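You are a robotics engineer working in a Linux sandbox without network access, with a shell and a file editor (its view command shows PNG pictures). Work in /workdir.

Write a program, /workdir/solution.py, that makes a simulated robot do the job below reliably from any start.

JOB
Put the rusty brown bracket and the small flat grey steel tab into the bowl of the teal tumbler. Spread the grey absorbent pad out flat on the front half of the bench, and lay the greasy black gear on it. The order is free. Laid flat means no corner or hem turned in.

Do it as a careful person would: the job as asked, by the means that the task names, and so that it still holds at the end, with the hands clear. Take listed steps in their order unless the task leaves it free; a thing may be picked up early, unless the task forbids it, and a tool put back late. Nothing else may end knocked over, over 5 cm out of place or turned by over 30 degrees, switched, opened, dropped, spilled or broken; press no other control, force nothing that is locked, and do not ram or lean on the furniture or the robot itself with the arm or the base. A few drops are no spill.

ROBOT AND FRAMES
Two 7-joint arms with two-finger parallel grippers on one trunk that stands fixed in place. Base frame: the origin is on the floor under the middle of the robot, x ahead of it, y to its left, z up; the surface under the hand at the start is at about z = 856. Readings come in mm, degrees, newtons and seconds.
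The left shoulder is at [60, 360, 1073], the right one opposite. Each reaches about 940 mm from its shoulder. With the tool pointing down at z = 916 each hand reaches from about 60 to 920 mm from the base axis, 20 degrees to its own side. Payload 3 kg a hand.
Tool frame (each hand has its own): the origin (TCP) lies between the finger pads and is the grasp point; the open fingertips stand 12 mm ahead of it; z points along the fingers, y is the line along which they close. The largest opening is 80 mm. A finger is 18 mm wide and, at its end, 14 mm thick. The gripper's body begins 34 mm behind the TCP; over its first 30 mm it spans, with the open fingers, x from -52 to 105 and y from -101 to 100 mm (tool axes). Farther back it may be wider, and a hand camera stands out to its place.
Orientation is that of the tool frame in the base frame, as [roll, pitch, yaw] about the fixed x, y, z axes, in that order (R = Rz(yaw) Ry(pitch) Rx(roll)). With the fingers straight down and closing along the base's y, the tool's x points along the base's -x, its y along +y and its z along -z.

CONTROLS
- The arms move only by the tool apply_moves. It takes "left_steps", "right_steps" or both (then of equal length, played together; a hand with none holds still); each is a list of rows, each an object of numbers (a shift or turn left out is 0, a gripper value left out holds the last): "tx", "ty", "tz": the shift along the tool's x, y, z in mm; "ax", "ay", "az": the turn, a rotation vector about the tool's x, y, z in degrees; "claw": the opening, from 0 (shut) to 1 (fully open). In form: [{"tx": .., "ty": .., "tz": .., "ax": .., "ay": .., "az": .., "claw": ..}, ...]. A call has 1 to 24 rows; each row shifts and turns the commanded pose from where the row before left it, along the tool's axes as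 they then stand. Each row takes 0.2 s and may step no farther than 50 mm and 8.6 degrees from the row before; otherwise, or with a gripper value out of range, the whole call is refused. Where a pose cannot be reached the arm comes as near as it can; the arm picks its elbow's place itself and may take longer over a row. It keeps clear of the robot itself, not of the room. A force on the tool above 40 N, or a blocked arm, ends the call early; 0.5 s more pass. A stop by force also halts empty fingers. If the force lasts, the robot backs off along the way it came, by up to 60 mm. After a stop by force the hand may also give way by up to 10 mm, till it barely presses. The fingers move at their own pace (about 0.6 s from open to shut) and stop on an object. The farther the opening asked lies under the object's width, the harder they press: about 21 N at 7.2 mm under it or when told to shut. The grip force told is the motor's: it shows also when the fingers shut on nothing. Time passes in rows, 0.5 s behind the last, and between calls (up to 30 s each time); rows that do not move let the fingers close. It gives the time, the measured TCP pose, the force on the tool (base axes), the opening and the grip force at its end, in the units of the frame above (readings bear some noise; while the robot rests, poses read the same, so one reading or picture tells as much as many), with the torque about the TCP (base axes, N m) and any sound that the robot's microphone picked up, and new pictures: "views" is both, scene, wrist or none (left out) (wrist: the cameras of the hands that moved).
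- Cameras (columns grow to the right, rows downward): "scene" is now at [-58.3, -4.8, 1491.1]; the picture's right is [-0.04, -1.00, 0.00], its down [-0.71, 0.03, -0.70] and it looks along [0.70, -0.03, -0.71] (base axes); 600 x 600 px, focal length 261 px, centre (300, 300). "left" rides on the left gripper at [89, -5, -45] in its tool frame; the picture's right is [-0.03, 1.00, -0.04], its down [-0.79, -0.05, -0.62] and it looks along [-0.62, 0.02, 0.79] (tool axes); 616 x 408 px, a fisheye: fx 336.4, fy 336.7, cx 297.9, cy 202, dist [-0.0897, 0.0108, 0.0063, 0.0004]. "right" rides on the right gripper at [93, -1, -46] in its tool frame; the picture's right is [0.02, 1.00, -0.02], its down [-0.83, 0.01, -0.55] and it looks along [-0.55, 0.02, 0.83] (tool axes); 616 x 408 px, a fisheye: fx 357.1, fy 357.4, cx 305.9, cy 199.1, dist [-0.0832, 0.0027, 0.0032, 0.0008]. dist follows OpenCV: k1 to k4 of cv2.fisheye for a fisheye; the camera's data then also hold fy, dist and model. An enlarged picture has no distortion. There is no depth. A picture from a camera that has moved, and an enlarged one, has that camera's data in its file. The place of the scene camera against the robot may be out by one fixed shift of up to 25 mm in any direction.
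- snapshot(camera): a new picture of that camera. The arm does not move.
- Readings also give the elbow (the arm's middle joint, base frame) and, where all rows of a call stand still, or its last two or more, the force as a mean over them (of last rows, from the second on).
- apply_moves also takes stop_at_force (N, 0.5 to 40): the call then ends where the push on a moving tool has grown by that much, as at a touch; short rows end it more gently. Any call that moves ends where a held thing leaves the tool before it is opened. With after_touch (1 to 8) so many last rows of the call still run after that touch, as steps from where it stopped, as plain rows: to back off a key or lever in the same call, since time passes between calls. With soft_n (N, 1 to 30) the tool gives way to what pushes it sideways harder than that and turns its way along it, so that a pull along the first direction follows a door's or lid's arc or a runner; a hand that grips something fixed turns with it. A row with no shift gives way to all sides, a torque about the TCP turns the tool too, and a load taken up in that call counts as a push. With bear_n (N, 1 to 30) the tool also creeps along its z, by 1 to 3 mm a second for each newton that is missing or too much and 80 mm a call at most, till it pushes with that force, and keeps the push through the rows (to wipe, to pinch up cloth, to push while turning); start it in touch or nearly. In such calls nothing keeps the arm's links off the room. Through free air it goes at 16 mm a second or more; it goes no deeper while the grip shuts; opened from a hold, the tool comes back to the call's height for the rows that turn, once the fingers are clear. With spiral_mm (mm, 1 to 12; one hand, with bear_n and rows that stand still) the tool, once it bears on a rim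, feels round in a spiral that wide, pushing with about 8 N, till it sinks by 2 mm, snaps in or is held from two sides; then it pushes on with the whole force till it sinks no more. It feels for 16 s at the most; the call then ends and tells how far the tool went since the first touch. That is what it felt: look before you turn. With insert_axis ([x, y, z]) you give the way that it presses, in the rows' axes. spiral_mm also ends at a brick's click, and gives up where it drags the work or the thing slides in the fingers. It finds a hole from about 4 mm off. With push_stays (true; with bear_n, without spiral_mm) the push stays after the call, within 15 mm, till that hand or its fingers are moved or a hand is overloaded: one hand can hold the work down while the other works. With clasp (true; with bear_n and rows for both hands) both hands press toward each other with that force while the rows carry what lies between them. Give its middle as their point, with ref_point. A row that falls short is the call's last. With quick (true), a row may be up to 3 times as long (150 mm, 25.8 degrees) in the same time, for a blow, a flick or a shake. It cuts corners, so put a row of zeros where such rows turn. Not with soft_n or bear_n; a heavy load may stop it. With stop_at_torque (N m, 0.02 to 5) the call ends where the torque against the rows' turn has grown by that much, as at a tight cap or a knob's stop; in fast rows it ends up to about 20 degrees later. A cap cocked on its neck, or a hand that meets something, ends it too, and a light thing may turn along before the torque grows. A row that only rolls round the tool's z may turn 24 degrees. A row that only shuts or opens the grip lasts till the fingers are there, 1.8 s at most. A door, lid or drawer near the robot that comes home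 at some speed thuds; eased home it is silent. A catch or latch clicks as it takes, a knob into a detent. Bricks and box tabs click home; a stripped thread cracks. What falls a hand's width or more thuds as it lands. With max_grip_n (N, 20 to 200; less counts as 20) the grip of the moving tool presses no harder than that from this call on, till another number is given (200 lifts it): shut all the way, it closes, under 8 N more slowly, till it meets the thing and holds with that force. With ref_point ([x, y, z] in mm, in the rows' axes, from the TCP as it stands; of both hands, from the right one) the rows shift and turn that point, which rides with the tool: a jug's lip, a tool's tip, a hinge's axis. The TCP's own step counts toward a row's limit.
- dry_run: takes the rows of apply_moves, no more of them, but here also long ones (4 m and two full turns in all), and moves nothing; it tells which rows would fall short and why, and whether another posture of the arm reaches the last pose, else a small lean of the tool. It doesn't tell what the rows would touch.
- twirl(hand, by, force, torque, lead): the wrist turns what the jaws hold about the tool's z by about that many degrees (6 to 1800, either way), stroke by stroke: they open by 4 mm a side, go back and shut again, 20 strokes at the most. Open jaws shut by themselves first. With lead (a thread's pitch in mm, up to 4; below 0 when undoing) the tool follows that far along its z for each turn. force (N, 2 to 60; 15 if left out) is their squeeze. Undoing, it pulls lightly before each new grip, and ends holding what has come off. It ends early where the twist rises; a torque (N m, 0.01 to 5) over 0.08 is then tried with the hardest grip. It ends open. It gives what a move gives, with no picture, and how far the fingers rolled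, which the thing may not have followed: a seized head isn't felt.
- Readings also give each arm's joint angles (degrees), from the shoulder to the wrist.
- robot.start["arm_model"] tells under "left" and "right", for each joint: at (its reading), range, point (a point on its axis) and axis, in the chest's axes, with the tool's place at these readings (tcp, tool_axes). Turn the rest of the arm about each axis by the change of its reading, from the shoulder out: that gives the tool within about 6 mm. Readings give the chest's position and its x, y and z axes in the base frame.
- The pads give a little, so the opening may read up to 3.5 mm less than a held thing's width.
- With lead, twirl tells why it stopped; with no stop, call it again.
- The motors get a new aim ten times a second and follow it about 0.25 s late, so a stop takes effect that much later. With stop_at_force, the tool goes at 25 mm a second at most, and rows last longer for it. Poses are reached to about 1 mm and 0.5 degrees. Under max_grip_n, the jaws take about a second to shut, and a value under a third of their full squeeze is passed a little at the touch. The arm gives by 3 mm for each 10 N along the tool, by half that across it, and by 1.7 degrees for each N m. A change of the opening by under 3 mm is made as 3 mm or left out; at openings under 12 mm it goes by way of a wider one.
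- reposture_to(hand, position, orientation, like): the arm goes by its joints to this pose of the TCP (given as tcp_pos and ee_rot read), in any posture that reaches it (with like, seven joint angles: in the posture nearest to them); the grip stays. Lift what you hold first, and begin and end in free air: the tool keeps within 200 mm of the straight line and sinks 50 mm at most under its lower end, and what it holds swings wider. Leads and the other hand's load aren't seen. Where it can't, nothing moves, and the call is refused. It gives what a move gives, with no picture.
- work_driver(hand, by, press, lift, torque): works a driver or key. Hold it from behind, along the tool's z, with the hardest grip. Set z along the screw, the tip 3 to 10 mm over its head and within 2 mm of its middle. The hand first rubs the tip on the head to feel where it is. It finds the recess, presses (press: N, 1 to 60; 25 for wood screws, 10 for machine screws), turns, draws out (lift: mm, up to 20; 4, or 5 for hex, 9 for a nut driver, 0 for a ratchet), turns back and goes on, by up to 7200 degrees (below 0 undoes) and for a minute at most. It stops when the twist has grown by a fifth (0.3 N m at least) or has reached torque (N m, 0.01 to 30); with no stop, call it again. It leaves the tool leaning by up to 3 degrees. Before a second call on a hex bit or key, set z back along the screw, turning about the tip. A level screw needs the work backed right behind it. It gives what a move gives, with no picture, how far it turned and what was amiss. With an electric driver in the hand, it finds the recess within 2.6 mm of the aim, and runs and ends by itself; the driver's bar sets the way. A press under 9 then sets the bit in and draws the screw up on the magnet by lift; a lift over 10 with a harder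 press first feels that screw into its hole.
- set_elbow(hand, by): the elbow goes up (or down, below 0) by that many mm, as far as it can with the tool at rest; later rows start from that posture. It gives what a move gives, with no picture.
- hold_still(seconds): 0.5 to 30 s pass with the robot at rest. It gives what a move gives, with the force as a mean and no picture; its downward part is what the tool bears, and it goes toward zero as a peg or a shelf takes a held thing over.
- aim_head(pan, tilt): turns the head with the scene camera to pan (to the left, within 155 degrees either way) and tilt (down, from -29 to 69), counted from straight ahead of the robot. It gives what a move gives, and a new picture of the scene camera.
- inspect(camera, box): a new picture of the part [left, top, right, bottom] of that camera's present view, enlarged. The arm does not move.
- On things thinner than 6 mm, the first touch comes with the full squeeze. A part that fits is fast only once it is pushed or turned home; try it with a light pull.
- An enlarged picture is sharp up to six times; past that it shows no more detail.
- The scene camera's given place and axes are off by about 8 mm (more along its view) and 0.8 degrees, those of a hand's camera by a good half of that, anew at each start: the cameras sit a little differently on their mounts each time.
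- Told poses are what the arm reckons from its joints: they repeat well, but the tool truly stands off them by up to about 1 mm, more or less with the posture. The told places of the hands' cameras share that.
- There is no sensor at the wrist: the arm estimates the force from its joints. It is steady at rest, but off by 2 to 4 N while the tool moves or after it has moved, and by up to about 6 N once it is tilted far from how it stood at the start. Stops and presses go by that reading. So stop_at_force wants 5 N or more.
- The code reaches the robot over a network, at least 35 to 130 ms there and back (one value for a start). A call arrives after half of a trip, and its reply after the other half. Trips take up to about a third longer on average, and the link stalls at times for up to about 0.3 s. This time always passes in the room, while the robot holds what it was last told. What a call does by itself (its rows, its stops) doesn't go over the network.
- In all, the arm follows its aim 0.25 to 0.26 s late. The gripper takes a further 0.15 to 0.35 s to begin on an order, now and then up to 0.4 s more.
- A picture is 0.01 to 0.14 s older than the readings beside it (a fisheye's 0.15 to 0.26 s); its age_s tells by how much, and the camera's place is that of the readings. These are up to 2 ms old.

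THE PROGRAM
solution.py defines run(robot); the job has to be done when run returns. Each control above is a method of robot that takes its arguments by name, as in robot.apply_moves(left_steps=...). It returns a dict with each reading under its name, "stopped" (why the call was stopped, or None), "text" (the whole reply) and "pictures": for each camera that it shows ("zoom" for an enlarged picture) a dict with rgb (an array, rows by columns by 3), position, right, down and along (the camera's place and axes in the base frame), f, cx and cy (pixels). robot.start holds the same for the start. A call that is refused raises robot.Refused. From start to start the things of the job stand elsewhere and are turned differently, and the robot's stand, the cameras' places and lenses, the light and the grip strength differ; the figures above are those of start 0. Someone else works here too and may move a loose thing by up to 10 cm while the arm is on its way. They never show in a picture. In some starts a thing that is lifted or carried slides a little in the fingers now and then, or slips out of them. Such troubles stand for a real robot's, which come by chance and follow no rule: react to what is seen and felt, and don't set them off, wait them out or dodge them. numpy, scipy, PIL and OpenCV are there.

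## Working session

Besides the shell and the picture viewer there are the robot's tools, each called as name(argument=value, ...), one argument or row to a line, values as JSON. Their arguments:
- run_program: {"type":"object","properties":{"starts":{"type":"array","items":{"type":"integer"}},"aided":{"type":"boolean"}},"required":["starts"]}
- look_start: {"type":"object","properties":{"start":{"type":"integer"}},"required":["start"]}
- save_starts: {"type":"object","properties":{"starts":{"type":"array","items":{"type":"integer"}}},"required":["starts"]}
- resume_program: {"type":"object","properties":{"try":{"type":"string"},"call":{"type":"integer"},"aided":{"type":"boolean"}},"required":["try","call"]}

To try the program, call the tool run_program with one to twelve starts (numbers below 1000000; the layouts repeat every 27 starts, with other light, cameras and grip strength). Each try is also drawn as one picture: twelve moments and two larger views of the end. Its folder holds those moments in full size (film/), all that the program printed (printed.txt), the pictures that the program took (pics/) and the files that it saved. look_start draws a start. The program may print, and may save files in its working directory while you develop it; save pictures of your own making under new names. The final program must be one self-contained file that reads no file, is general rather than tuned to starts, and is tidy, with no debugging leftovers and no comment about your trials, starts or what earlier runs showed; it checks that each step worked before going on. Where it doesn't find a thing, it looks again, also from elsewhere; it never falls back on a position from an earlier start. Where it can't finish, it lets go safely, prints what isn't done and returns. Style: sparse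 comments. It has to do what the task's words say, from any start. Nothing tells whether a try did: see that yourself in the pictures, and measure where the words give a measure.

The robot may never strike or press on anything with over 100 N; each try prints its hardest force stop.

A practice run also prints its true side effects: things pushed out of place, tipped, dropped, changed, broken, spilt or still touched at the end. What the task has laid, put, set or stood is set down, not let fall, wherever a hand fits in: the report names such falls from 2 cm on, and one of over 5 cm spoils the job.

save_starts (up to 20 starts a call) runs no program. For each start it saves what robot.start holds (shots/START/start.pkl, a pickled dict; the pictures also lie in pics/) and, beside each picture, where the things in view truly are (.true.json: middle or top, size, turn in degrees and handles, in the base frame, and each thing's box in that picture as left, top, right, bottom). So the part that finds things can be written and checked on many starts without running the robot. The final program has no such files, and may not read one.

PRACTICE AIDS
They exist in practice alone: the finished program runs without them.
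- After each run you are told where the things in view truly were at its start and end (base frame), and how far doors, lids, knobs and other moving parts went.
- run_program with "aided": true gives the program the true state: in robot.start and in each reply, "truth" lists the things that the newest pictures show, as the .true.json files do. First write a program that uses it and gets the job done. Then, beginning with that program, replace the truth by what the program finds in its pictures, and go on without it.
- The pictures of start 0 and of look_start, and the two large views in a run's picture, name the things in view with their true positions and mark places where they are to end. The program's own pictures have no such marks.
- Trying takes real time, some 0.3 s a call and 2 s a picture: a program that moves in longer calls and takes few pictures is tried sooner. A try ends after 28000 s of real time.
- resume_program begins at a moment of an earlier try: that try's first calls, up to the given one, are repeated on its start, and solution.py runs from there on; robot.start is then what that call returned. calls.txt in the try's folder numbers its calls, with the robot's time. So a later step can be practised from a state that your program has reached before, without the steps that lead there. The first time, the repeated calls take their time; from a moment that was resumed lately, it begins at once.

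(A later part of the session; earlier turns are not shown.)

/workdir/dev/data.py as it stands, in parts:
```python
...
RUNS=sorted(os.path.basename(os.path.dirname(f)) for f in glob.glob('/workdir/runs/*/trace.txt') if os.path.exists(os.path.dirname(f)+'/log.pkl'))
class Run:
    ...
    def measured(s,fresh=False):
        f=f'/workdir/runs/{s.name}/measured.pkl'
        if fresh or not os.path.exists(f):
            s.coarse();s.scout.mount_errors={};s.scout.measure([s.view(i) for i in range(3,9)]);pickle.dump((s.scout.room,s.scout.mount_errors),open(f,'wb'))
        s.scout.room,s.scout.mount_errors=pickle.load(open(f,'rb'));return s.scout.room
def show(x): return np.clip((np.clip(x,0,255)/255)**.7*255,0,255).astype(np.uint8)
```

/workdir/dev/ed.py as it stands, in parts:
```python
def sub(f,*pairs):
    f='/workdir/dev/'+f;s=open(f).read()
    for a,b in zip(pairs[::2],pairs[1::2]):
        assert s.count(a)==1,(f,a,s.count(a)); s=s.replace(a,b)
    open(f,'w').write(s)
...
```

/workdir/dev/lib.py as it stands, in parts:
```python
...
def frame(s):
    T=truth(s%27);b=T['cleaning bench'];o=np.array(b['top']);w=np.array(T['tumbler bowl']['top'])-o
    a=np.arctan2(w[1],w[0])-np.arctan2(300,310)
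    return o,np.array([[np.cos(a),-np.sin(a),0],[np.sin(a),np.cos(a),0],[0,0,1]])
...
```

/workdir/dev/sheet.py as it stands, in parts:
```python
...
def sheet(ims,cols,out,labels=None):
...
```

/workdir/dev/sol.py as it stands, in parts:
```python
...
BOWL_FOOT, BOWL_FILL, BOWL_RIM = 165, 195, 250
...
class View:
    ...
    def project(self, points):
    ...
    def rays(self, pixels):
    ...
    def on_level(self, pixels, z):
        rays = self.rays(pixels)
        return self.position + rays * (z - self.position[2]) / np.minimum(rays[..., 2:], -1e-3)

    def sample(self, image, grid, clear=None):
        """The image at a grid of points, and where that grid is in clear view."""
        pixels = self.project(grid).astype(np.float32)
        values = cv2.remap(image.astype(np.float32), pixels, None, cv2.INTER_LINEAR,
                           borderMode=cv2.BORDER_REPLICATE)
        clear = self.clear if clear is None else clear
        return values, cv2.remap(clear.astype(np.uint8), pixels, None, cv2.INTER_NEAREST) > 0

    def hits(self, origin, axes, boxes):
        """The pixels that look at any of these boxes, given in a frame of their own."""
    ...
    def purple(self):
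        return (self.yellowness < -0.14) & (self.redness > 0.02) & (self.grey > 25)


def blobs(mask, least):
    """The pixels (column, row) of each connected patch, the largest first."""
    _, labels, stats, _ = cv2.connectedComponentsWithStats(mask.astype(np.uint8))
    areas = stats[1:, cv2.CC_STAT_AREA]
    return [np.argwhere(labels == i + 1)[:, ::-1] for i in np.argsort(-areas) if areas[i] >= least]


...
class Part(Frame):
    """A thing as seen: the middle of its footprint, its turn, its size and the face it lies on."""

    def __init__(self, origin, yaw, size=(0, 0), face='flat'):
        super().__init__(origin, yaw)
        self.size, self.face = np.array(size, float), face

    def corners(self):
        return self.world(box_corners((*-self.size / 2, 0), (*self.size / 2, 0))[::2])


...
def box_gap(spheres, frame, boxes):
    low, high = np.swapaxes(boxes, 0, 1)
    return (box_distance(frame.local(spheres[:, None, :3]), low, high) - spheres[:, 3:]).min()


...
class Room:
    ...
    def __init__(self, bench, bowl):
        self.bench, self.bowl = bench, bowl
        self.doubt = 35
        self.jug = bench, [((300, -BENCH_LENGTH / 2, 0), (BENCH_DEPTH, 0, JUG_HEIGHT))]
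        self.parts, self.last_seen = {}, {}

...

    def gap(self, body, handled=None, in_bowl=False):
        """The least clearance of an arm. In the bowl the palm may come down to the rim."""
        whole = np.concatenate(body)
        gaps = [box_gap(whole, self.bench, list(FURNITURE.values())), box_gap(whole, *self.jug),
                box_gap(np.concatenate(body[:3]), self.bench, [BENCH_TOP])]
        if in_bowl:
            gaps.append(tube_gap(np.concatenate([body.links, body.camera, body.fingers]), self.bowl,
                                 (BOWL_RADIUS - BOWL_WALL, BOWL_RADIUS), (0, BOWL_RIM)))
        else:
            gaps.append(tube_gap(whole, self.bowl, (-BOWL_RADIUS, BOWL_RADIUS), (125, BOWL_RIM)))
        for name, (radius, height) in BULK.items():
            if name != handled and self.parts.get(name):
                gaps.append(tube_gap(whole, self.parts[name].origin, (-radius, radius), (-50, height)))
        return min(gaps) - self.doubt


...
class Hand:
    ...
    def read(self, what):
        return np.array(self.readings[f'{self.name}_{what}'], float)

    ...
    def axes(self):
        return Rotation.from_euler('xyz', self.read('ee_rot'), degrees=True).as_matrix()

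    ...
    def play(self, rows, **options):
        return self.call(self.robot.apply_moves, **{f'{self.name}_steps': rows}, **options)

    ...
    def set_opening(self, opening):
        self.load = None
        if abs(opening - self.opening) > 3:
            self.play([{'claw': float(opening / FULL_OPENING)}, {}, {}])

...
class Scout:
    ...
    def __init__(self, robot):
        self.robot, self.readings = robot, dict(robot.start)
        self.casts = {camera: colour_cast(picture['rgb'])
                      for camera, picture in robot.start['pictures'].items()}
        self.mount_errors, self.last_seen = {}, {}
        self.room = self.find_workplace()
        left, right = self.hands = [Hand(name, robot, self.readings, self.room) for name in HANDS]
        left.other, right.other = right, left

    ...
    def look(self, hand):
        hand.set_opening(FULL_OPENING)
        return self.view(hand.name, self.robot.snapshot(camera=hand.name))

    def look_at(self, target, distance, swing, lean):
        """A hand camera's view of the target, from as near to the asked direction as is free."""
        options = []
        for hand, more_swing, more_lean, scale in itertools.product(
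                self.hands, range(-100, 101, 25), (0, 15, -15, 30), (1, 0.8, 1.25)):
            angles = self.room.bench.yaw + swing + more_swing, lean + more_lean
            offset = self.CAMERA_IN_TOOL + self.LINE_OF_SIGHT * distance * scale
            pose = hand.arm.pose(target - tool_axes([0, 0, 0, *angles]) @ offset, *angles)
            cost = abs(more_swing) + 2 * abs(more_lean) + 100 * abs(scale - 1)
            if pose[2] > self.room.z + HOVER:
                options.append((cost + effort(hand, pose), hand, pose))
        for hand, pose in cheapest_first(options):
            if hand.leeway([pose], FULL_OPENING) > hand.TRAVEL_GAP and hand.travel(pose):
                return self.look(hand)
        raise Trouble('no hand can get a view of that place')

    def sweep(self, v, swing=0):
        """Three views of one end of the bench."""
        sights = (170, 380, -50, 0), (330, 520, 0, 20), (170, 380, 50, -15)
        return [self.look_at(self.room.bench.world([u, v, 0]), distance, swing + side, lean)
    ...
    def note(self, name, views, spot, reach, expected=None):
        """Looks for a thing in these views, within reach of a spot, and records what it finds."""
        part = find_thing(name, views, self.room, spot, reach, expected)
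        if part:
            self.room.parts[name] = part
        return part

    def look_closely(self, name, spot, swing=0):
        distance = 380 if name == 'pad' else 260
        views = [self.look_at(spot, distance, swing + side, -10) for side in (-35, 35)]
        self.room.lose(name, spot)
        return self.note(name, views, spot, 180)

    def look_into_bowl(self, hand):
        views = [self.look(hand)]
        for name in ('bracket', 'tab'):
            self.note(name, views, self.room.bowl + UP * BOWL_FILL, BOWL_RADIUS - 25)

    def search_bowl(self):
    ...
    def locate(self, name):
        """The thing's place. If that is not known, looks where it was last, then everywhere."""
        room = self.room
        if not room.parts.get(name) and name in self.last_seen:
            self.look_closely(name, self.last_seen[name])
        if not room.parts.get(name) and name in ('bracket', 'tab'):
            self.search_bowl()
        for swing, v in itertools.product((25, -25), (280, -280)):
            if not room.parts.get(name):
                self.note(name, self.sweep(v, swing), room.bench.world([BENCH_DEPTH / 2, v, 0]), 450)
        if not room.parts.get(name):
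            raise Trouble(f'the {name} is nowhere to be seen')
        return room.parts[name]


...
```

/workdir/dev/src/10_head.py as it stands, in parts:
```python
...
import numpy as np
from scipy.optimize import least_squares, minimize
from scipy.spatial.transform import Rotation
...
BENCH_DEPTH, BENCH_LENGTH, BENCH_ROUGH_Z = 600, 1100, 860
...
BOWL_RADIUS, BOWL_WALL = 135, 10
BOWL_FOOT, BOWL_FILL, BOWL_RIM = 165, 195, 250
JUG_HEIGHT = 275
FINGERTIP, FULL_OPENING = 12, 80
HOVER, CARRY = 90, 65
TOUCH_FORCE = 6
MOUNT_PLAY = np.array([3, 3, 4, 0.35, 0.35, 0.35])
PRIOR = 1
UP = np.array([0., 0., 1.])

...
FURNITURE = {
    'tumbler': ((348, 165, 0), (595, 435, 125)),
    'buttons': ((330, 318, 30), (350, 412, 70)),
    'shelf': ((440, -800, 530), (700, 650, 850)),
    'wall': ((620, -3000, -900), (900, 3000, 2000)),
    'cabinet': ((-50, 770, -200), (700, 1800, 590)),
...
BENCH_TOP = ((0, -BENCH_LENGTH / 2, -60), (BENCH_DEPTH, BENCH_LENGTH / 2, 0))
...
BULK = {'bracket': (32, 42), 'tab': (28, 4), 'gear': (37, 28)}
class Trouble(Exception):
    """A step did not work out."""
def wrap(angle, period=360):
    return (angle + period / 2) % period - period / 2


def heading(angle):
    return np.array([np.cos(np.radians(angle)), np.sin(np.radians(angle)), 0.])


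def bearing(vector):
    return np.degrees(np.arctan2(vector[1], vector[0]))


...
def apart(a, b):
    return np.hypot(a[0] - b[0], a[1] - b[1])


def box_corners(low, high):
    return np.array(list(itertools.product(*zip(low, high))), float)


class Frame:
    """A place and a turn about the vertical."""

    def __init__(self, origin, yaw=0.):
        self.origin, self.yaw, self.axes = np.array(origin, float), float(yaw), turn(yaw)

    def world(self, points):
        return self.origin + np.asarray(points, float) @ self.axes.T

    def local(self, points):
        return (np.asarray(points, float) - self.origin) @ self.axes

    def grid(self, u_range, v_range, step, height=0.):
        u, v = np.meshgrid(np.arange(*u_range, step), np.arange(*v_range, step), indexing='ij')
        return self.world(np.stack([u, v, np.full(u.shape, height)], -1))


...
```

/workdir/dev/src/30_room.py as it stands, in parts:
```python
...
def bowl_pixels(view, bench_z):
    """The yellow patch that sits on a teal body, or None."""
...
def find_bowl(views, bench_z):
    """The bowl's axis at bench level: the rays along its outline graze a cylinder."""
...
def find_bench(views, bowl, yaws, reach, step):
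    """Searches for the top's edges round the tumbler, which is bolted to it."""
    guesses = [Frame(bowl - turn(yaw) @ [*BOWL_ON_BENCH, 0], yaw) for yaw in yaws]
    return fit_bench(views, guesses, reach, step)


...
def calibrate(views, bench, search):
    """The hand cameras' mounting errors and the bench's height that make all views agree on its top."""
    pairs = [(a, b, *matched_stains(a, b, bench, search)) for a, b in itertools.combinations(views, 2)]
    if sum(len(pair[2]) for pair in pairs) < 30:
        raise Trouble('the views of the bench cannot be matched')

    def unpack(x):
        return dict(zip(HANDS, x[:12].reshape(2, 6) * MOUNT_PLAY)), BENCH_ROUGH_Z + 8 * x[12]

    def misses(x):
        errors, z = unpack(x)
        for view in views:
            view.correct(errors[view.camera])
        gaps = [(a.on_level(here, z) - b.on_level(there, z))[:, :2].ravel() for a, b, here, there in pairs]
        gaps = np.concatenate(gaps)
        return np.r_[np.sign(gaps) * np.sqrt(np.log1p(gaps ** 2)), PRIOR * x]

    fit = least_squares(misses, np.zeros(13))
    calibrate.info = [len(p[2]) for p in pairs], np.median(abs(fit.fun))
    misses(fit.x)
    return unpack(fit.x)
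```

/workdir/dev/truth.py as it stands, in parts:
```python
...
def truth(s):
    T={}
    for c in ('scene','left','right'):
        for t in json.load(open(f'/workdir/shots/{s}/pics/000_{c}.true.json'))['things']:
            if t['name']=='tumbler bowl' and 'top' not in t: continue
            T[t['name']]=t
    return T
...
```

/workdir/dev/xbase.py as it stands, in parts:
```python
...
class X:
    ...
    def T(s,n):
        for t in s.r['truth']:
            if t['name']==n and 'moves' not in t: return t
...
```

View /tmp/p.png

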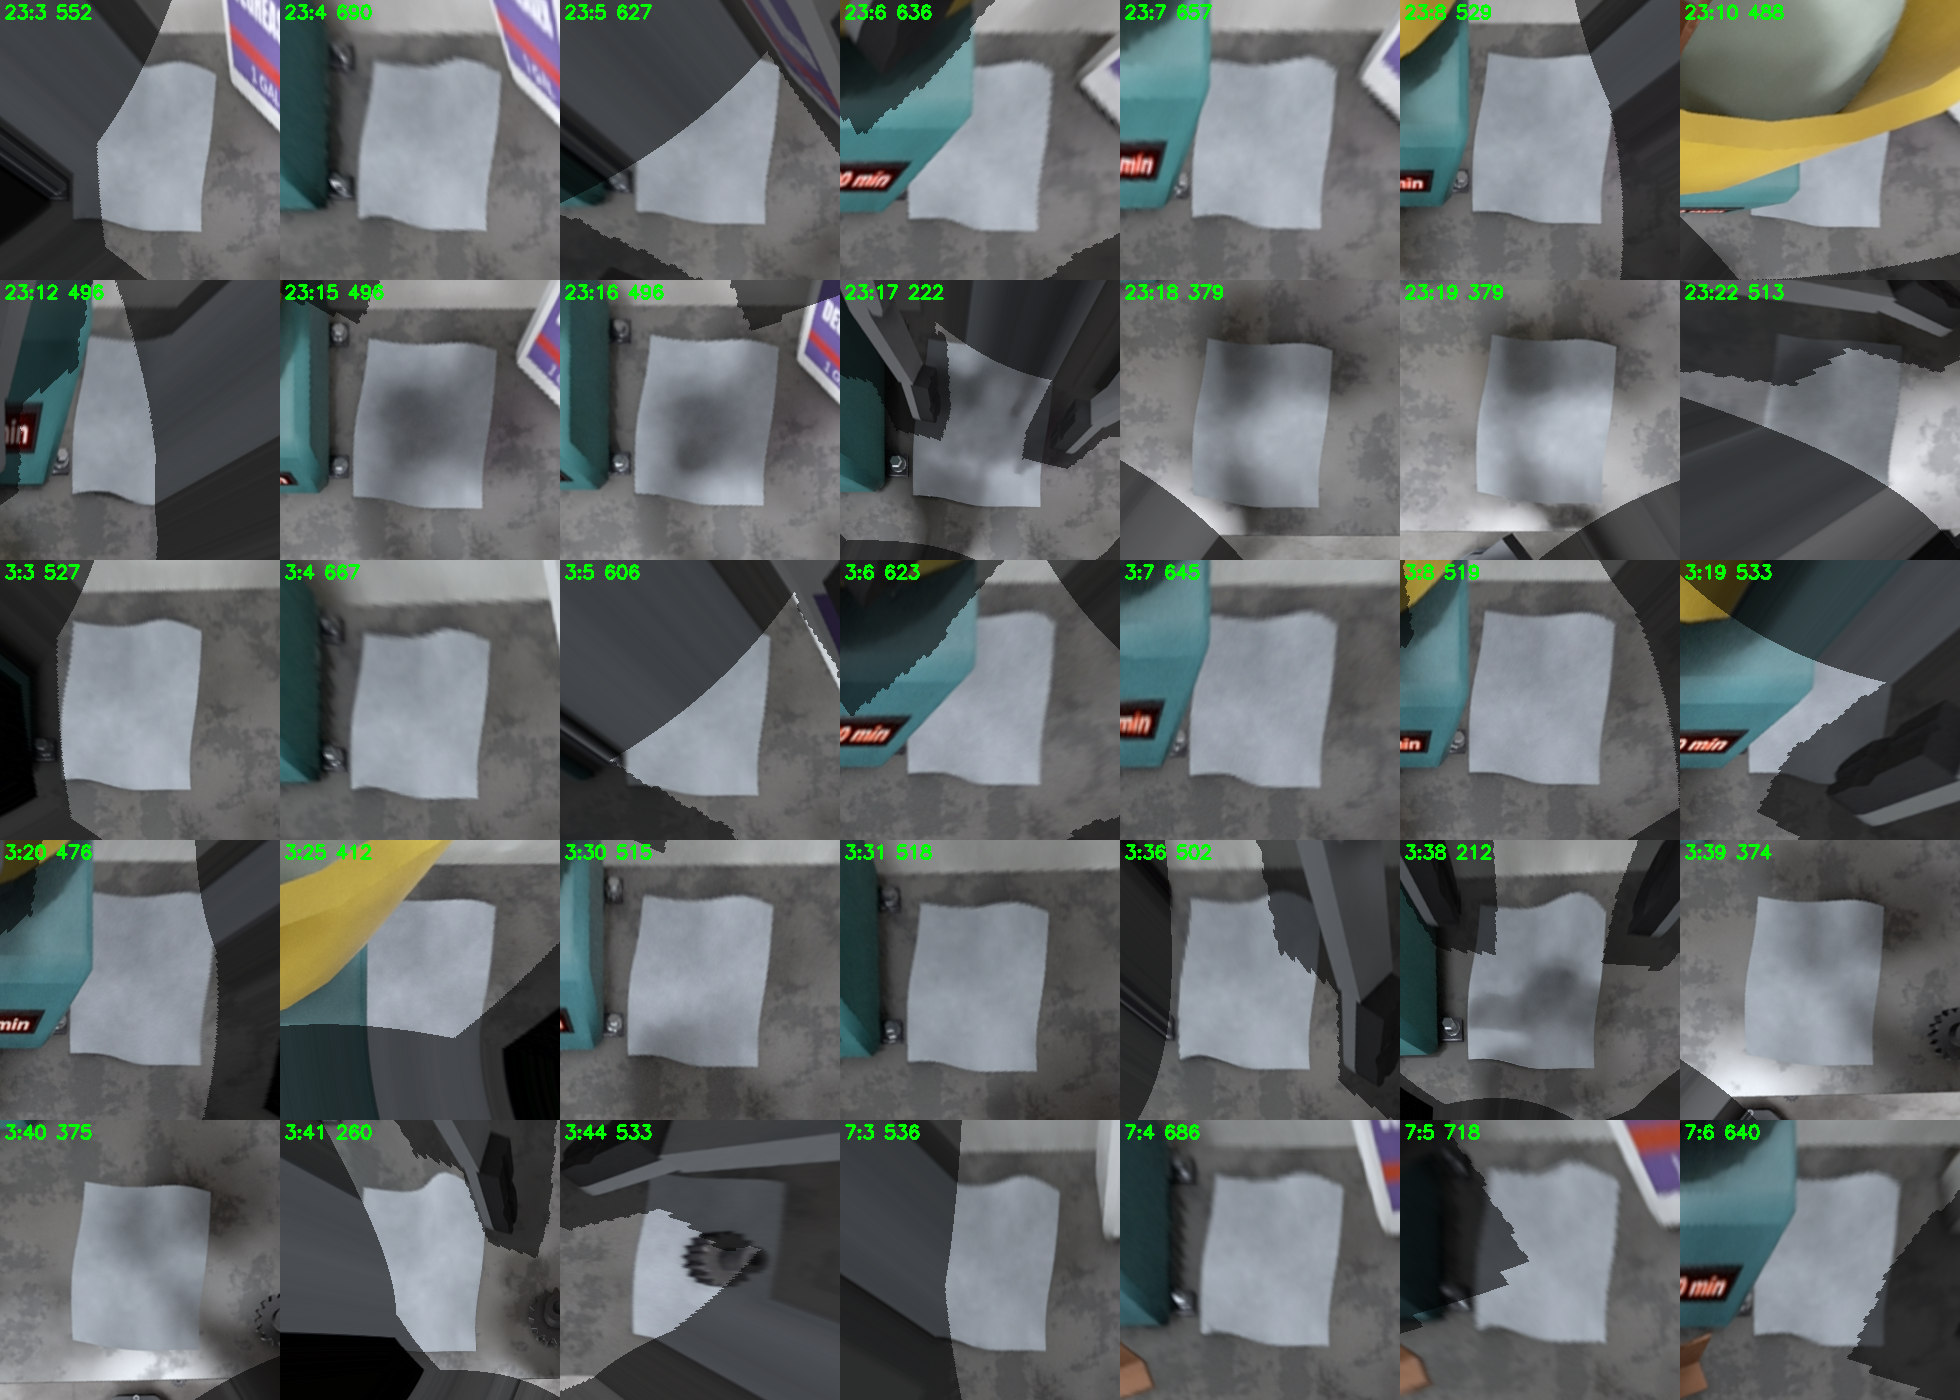

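View /workdir/dev/a.png

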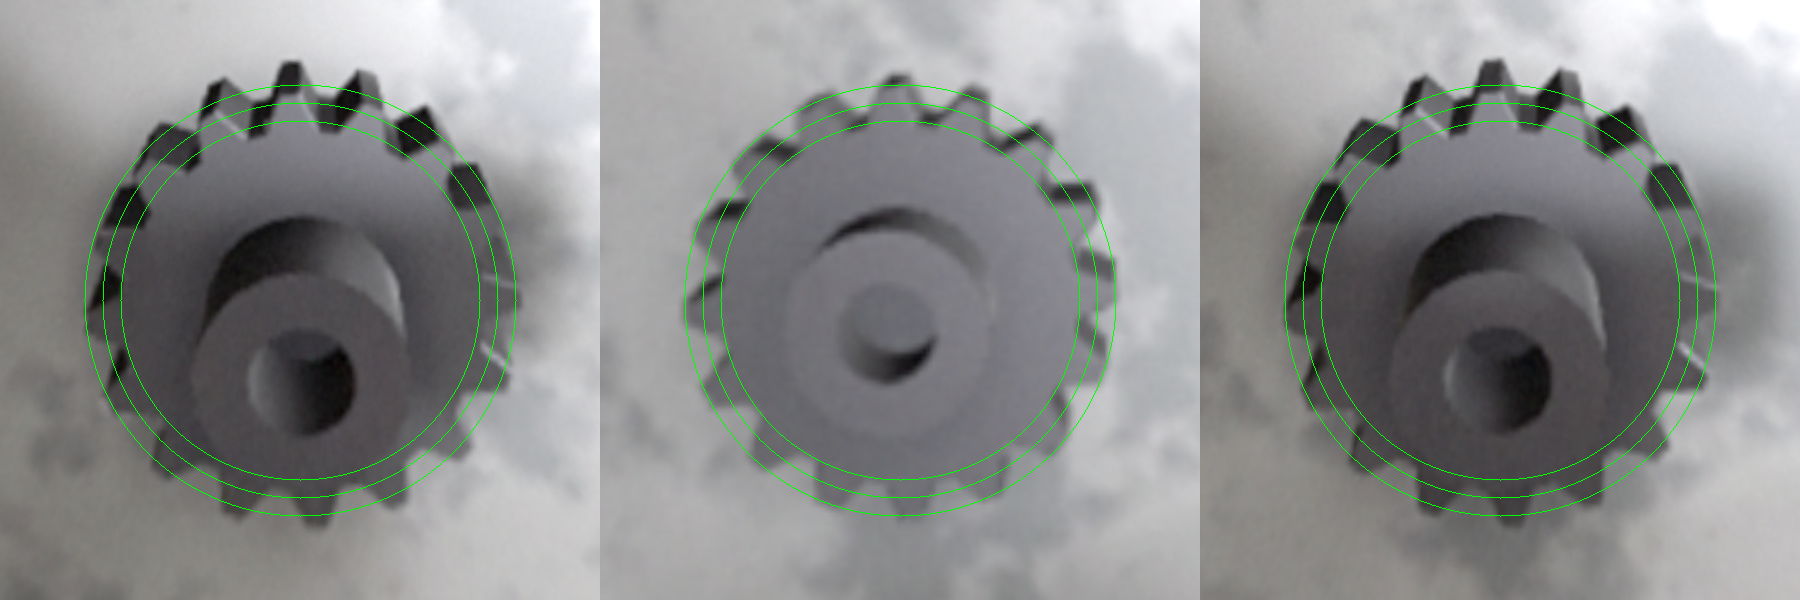

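```bash
cd /workdir/dev && export PYTHONDONTWRITEBYTECODE=1 && cat > src/40_parts.py <<'E'
# ---------------------------------------------------------------- finding the things

class Part(Frame):
    """A thing as seen: the middle of its footprint, its turn, its size and the face it lies on."""

    def __init__(self, origin, yaw=0., size=(0, 0), face='flat'):
        super().__init__(origin, yaw)
        self.size, self.face = np.array(size, float), face

    def corners(self):
        return self.world(box_corners((*-self.size / 2, 0), (*self.size / 2, 0))[::2])


def rectangle(length, width):
    along = np.linspace(-0.47, 0.47, 32)
    sides = [(length / 2 + 1j * width * along), 1j * (width / 2 + 1j * length * along)]
    return np.array([*sides, *np.negative(sides)])


def cogwheel(root, tip, teeth):
    angles = np.linspace(0, 2 * np.pi, 256, endpoint=False).reshape(4, -1)
    return (tip + root + (tip - root) * np.cos(teeth * angles)) / 2 * np.exp(1j * angles)


# The rim of a level face: four runs of points as complex numbers, its height, the turns to try,
# the grid's step, how far the rim may stray, and the share of it that must show as an edge.
Outline = namedtuple('Outline', 'points height turns step slack least')
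OUTLINES = {
    'tab': Outline(rectangle(50, 30), 3, range(0, 180, 6), 1.2, 0.8, 0.3),
    'gear': Outline(cogwheel(30, 36, 16), 12, np.arange(0, 22, 3.75), 1.0, 0.6, 0.2),
    'pad': Outline(rectangle(*PAD_SIZE), 4, range(0, 180, 4), 3, 4, 0.2),
}


def edge_field(views, room, grid):
    """Edge directions on a level grid, as doubled angles and regardless of contrast; where it was seen."""
    total, weights = np.zeros(grid.shape[:2], np.complex64), 1e-6
    for view in views:
        values, seen = view.sample(np.log(view.grey + 10), grid, room.unobstructed(view))
        down, right = np.gradient(cv2.GaussianBlur(values, (0, 0), 0.7))
        edges = (down + 1j * right) ** 2
        sight = view.position - grid
        weight = (sight[..., 2] / (sight ** 2).sum(2) * 300) ** 2 * cv2.erode(seen.astype(np.uint8), np.ones((5, 5)))
        total += weight * edges / (np.abs(edges) / 2 + cv2.GaussianBlur(np.abs(edges), (0, 0), 3) + 0.006 ** 2)
        weights = weights + weight
    return total / weights, weights > 1e-3


def find_outline(name, views, room, spot, reach):
    points, height, turns, step, slack, least = OUTLINES[name]
    tangents = np.gradient(points, axis=1)
    normals = -(tangents / np.abs(tangents)) ** 2
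    radius = int(np.abs(points).max() / step) + 3
    grid = room.grid_round(spot, reach + radius * step + 10, step, height)
    field, seen = edge_field(views, room, grid)
    field = ndimage.gaussian_filter(field, slack / step)

    def placed(row, column, yaw):
        spin = np.exp(1j * np.radians(yaw))
        cells = points * spin / step + row + 1j * column
        return [cells.real, cells.imag], normals * spin ** 2

    def support(place):
        cells, directions = placed(*place)
        return (ndimage.map_coordinates(field, cells, order=1) * directions.conj()).real

    scores = []
    for yaw in turns:
        cells, directions = placed(radius, radius, yaw)
        kernel = np.zeros((2 * radius + 1,) * 2, complex)
        np.add.at(kernel, tuple(np.rint(cells).astype(int)), directions)
        scores.append(sum(cv2.filter2D(part(field).astype(np.float32), -1, part(kernel),
                                       borderType=cv2.BORDER_CONSTANT) for part in (np.real, np.imag)))
    best = np.max(scores, 0) * (np.linalg.norm((grid - spot)[..., :2], axis=2) < reach + 5)
    found, info = None, []
    for row, column in peaks(best, radius, 4):
        yaw = turns[np.argmax([score[row, column] for score in scores])]
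        place = climb(lambda x: support(x).mean(), (row, column, yaw), (1, 1, 2))[0]
        visible = ndimage.map_coordinates(seen, placed(*place)[0], order=0)
        runs = support(place).mean(1) / np.maximum(visible.mean(1), 0.5)
        origin = [*(grid[0, 0] + room.bench.axes[:, :2] @ place[:2] * step)[:2], room.z]
        score = (runs.mean() + runs.min()) / 2
        info.append((origin, room.bench.yaw + place[2], score, runs, support(place)))
        if score > least and apart(origin, spot) < reach:
            found, least = Part(origin, room.bench.yaw + place[2], (np.ptp(points.real), np.ptp(points.imag))), score
            found.score = round(score, 2)
    find_outline.info = info
    return found


def bracket_plates():
    """The corners of the bracket's two plates, for each face that it can rest on."""
    plates = np.array([box_corners((-25, -20, 0), (25, 20, 4)), box_corners((-25, -20, 0), (25, -16, 40))])
    faces = {'leg': plates, 'end': plates[..., ::-1],
             'edges': plates @ Rotation.from_euler('x', -135, degrees=True).as_matrix().T}
    return {face: corners - (corners.min((0, 1)) + np.ptp(corners, (0, 1)) * [0.5, 0.5, 0])
            for face, corners in faces.items()}


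def silhouette_match(views, room, spot):
    """A function that tells how well a set of plates covers the rusty pixels near the spot."""
    windows = []
    for view in views:
        pixels = view.project(spot + box_corners((-55, -55, 0), (55, 55, 55)))
        low, high = (np.clip(end, 0, view.clear.shape[::-1]).astype(int) for end in (pixels.min(0), pixels.max(0)))
        rusty, clear = (mask[low[1]:high[1], low[0]:high[0]] for mask in (view.rusty(), room.unobstructed(view, spot)))
        if clear.any():
            windows.append((view, low, rusty & clear, clear))

    def match(plates):
        shared = either = 1
        for view, low, rusty, clear in windows:
            drawn = np.zeros(rusty.shape, np.uint8)
            for corners in np.rint((view.project(plates) - low) * 16).astype(np.int32):
                cv2.fillConvexPoly(drawn, cv2.convexHull(corners), 1, shift=4)
            shared += np.count_nonzero(drawn & rusty)
            either += np.count_nonzero(drawn & clear | rusty)
        return shared / max(either, 400)

    return match


def find_bracket(views, room, spot, reach, expected):
    faces = bracket_plates()
    grid = room.grid_round(spot, reach + 20, 3, 18)
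    samples = [view.sample(view.rusty(), grid, room.unobstructed(view)) for view in views]
    rust = sum(values * seen for values, seen in samples) / (sum(seen for _, seen in samples) + 0.3)
    rust = cv2.GaussianBlur(rust, (0, 0), 5)
    spots = [grid[cell] - 18 * UP for cell in peaks(rust, 20, 2) if rust[cell] > 0.06]
    fits = []
    for spot in [expected.origin] if expected else spots:
        match = silhouette_match(views, room, spot)
        tries = [(expected.face, expected.yaw)] if expected else itertools.product(faces, range(0, 360, 45))
        for face, yaw in tries:
            place, score = climb(lambda x: match(Frame([*x[:2], room.z], x[2]).world(faces[face])),
                                 (*spot[:2], yaw), (8, 8, 15))
            fits.append((score, Part([*place[:2], room.z], place[2], face=face)))
            fits[-1][1].score = round(score, 2)
    find_bracket.info = fits
    score, part = max(fits, key=lambda fit: fit[0], default=(0, None))
    return part if score > 0.7 else None


def find_thing(name, views, room, spot, reach, expected=None):
    if name == 'bracket':
        part = find_bracket(views, room, spot, reach, expected)
    else:
        part = find_outline(name, views, room, spot, reach)
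    return part if part and apart(part.origin, spot) < reach else None


def find_in_bowl(name, view, room):
    """The rusty or the grey patch on the bowl's greenish filling."""
    grid = Frame(room.bowl).grid((-110, 110), (-110, 110), 2, BOWL_FILL + BULK[name][1] / 2)
    past_rim = view.on_level(view.project(grid), room.z + BOWL_RIM)
    greenness, seen = view.sample(view.yellowness - view.redness, grid)
    for points, radius in ((grid, 108), (past_rim, BOWL_RADIUS - BOWL_WALL - 3)):
        seen &= np.linalg.norm((points - room.bowl)[..., :2], axis=2) < radius
    if not seen.any():
        return None
    patch = view.sample(view.rusty(), grid)[0] > 0.5
    if name == 'tab':
        patch = ~patch & (greenness < np.median(greenness[seen]) - 0.06)
    find_in_bowl.info = grid, seen, greenness, patch
    for cells in blobs(ndimage.binary_opening(patch & seen, np.ones((4, 4))), 60):
        return Part([*grid[cells[:, 1], cells[:, 0], :2].mean(0), room.z + BOWL_FILL])
    return None


E
cat > /tmp/e.py <<'E'
import sys;sys.path.insert(0,'/workdir/dev')
from ed import *
sub('src/10_head.py',"PRIOR = 1\n","","from scipy.optimize","from scipy import ndimage\nfrom scipy.optimize","JUG_HEIGHT = 275\n","JUG_HEIGHT = 275\nPAD_SIZE = (216, 176)\n",
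"class Frame:",'''def peaks(image, spacing, count):
    cells = np.argwhere((image == ndimage.maximum_filter(image, spacing)) & (image > 0))
    return sorted(map(tuple, cells), key=lambda cell: -image[cell])[:count]


def climb(score, start, strides):
    """The nearest maximum of a score, and its value."""
    simplex = start + np.vstack([np.zeros(len(start)), np.diag(strides)])
    fit = minimize(lambda x: -score(x), start, method='Nelder-Mead',
                   options={'initial_simplex': simplex, 'xatol': 0.2, 'fatol': 1})
    return fit.x, -fit.fun


class Frame:''')
sub('src/30_room.py',"PRIOR * x","x","    calibrate.info = [len(p[2]) for p in pairs], np.median(abs(fit.fun))\n","")
s=open('/workdir/dev/src/30_room.py').read()
s+='''def find_jug(views, bench):
    """A box in the bench frame round the jug, which stands behind its purple label; or None."""
    levels = np.concatenate([bench.grid((0, BENCH_DEPTH), (-BENCH_LENGTH / 2, BENCH_LENGTH / 2), 6, height)
                             for height in range(40, 200, 10)])
    samples = [view.sample(ndimage.binary_closing(view.purple(), np.ones((11, 11))), levels) for view in views]
    votes, voters = sum(values * seen for values, seen in samples), sum(seen for _, seen in samples)
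    label = bench.local(levels[(votes > 1.9) & (votes > voters - 0.1)])
    find_jug.info = label
    if len(label) < 50:
        return None
    low, high = np.percentile(label, [2, 98], 0)
    return (low[0] - 15, low[1] - 60, 0), (low[0] + 160, high[1] + 60, JUG_HEIGHT)


'''
open('/workdir/dev/src/30_room.py','w').write(s)
sub('src/50_arm.py',"self.jug = bench, [((300, -BENCH_LENGTH / 2, 0), (BENCH_DEPTH, 0, JUG_HEIGHT))]","self.jug = (330, -BENCH_LENGTH / 2, 0), (BENCH_DEPTH, -100, JUG_HEIGHT)",
"""box_gap(whole, self.bench, list(FURNITURE.values())), box_gap(whole, *self.jug),""","box_gap(whole, self.bench, [*FURNITURE.values(), self.jug]),",
"    def gap(self, body",'''    def grid_round(self, spot, reach, step, height):
        """A level grid over the bench, as far as it lies within reach of the spot."""
        middle = self.bench.local(spot)[:2]
        low, high = np.array(BENCH_TOP)[:, :2]
        ranges = zip(np.maximum(middle - reach, low - 30), np.minimum(middle + reach, high + 30))
        return self.bench.grid(*ranges, step, height)

    def unobstructed(self, view, spot=None):
        boxes = [FURNITURE['tumbler'], FURNITURE['buttons'], self.jug]
        return view.clear & ~view.hits(self.bench.origin, self.bench.axes, boxes)

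    def gap(self, body''')
sub('src/65_scout.py',"self.mount_errors, self.last_seen = {}, {}","self.mount_errors, self.references = {}, []",
"name in self.last_seen:\n            self.look_closely(name, self.last_seen[name])","name in room.last_seen:\n            self.look_closely(name, room.last_seen[name])",
"""        hand.set_opening(FULL_OPENING)
        return self.view(hand.name, self.robot.snapshot(camera=hand.name))
""","""        hand.set_opening(FULL_OPENING)
        hand.play([{}], views='wrist')
        view = self.view(hand.name, self.readings)
        if self.references and sum(other.camera == hand.name for other in self.references) < 3:
            self.references.append(view)
            self.mount_errors = calibrate(self.references, self.room.bench, 12)[0]
        return view

    def measure(self, views):
        \"\"\"Calibrates the hand cameras, and with them finds the bench, the bowl and the jug exactly.\"\"\"
        room = self.room
        for search in (20, 5):
            self.mount_errors, room.bench.origin[2] = calibrate(views, room.bench, search)
        self.references = list(views)
        bowl = find_bowl(views, room.z)
        if bowl is None:
            raise Trouble('the bowl is not where it seemed to be')
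        room.bowl = bowl
        room.bench = find_bench(views, bowl, room.bench.yaw + np.arange(-5, 5.1, 0.5), 24, 2)
        room.jug = find_jug(views, room.bench) or room.jug
        room.doubt = 0
""",
"""        views = [self.look(hand)]
        for name in ('bracket', 'tab'):
            self.note(name, views, self.room.bowl + UP * BOWL_FILL, BOWL_RADIUS - 25)
""","""        view = self.look(hand)
        for name in ('bracket', 'tab'):
            if not self.room.parts.get(name):
                self.room.parts[name] = find_in_bowl(name, view, self.room)
""")
E
python /tmp/e.py; ./build.sh; cat > c3.py <<'E'
import sol,time,sys
from data import *
for n in sys.argv[1:] or RUNS:
    R=Run(n);t=time.time();r=R.measured(True);B=R.bench;j=R.T.get('degreaser jug')
    J=j and r.bench.local(Part([*j['centre'][:2],r.z],j['yaw'],j['size'][:2]).corners())
    print(n,round(time.time()-t),'bench',B.local(r.bench.origin),round(r.bench.yaw-B.yaw,1),'bowl',(r.bowl-R.bowl)@B.axes,'jug margins',j and (J.min(0)[:2]-r.jug[0][:2],r.jug[1][:2]-J.max(0)[:2],round(wrap(j['yaw']-B.yaw))),len(find_jug.info))
E
timeout 500 python c3.py
```

```text
008_start23 6 bench [-1.1  0.2 -1.2] -0.4 bowl [-4.8  0.8 -1.2] jug margins (array([ 19.5, -33.2]), array([-24.5,  34. ]), -136) 1589
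008_start3 7 bench [-1.7 -1.1 -1.3] 0.3 bowl [-4.7 -1.8 -1.3] jug margins (array([59.6, 43. ]), array([ 2.7, 18.4]), -84) 2151
008_start7 7 bench [ 0.3 -1.1 -0.3] -0.2 bowl [-9.3  3.2 -0.3] jug margins (array([204. ,  43.8]), array([-144.3,   11.5]), -83) 2934
```

```bash
cd /workdir/dev && export PYTHONDONTWRITEBYTECODE=1 && cat > /tmp/q.py <<'E'
import sys;sys.path.insert(0,'/workdir/dev')
from data import *
import json
ims=[];D=[]
for n in RUNS:
    R=Run(n);r=R.measured();j=R.T['degreaser jug'];J=Frame([*j['centre'][:2],r.z],j['yaw'])
    v=R.view(4);x,z=np.meshgrid(np.arange(-100,100,.75),np.arange(290,-10,-.75))
    for s in (-1,):
        im=show(v.sample(v.rgb,J.world(np.stack([x,x*0+s*j['size'][1]/2,z],-1)))[0]);im[13::67]=(0,255,0);im[:,::67]=(0,255,0)
        ims.append(np.hstack([im,np.dstack([v.sample(v.purple()*255,J.world(np.stack([x,x*0+s*j['size'][1]/2,z],-1)))[0].astype(np.uint8)]*3)]))
    for i in range(3,9):
        v=R.view(i);px=bowl_pixels(v,r.z)
        if px is None: continue
        im=show(v.rgb);im[~v.clear]//=2
        hull = cv2.convexHull(px.astype(np.int32))[:, 0]
        free = cv2.erode(v.clear.astype(np.uint8), np.ones((7, 7), np.uint8), borderValue=0)
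        hull = hull[free[hull[:, 1], hull[:, 0]] > 0]
        for h in hull: cv2.circle(im,tuple(h.tolist()),2,(0,255,0),-1)
        for zz in (BOWL_FOOT,BOWL_RIM):
            for q in v.project([R.bowl+UP*zz+135*heading(a) for a in range(0,360,4)]): cv2.circle(im,tuple(np.rint(q).astype(int).tolist()),1,(255,0,0),-1)
        if i in(4,7): ims.append(im)
        D.append((np.tile(R.bench.local(v.position),(len(hull),1)),v.rays(hull)@R.bench.axes))
lib.sheet(ims,3,'/workdir/dev/a.png')
P=np.concatenate([a for a,b in D]);Q=np.concatenate([b for a,b in D])
def f(x):
    z=np.linspace(x[1],x[2],10);X=P[:,None]+Q[:,None]*((z-P[:,2:])/Q[:,2:])[...,None]
    return np.linalg.norm(X[...,:2]-[470,300],axis=2).min(1)-x[0]
r=least_squares(f,[135,160,250],loss='cauchy',f_scale=3);print(r.x,np.median(abs(r.fun)))
L=[]
for s in os.listdir('/workdir/shots'):
    T=lib.truth(int(s));j=T.get('degreaser jug')
    if j:
        o,Rm=lib.frame(int(s));B=Frame(o+Rm@[-160,0,0],bearing(Rm[:,0]));C=B.local(Part(j['centre'],j['yaw'],j['size'][:2]).corners());L.append([wrap(j['yaw']-B.yaw+90),*C.min(0)[:2],*C.max(0)[:2],*j['size']])
print(len(L),np.min(L,0),np.max(L,0))
E
python /tmp/q.py
```

```text
[131.3 162.2 247.1] 1.8910780623262013
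1 [ -31.4  345.2 -303.   506.9 -122.4  153.    96.   264. ] [ -31.4  345.2 -303.   506.9 -122.4  153.    96.   264. ]
```

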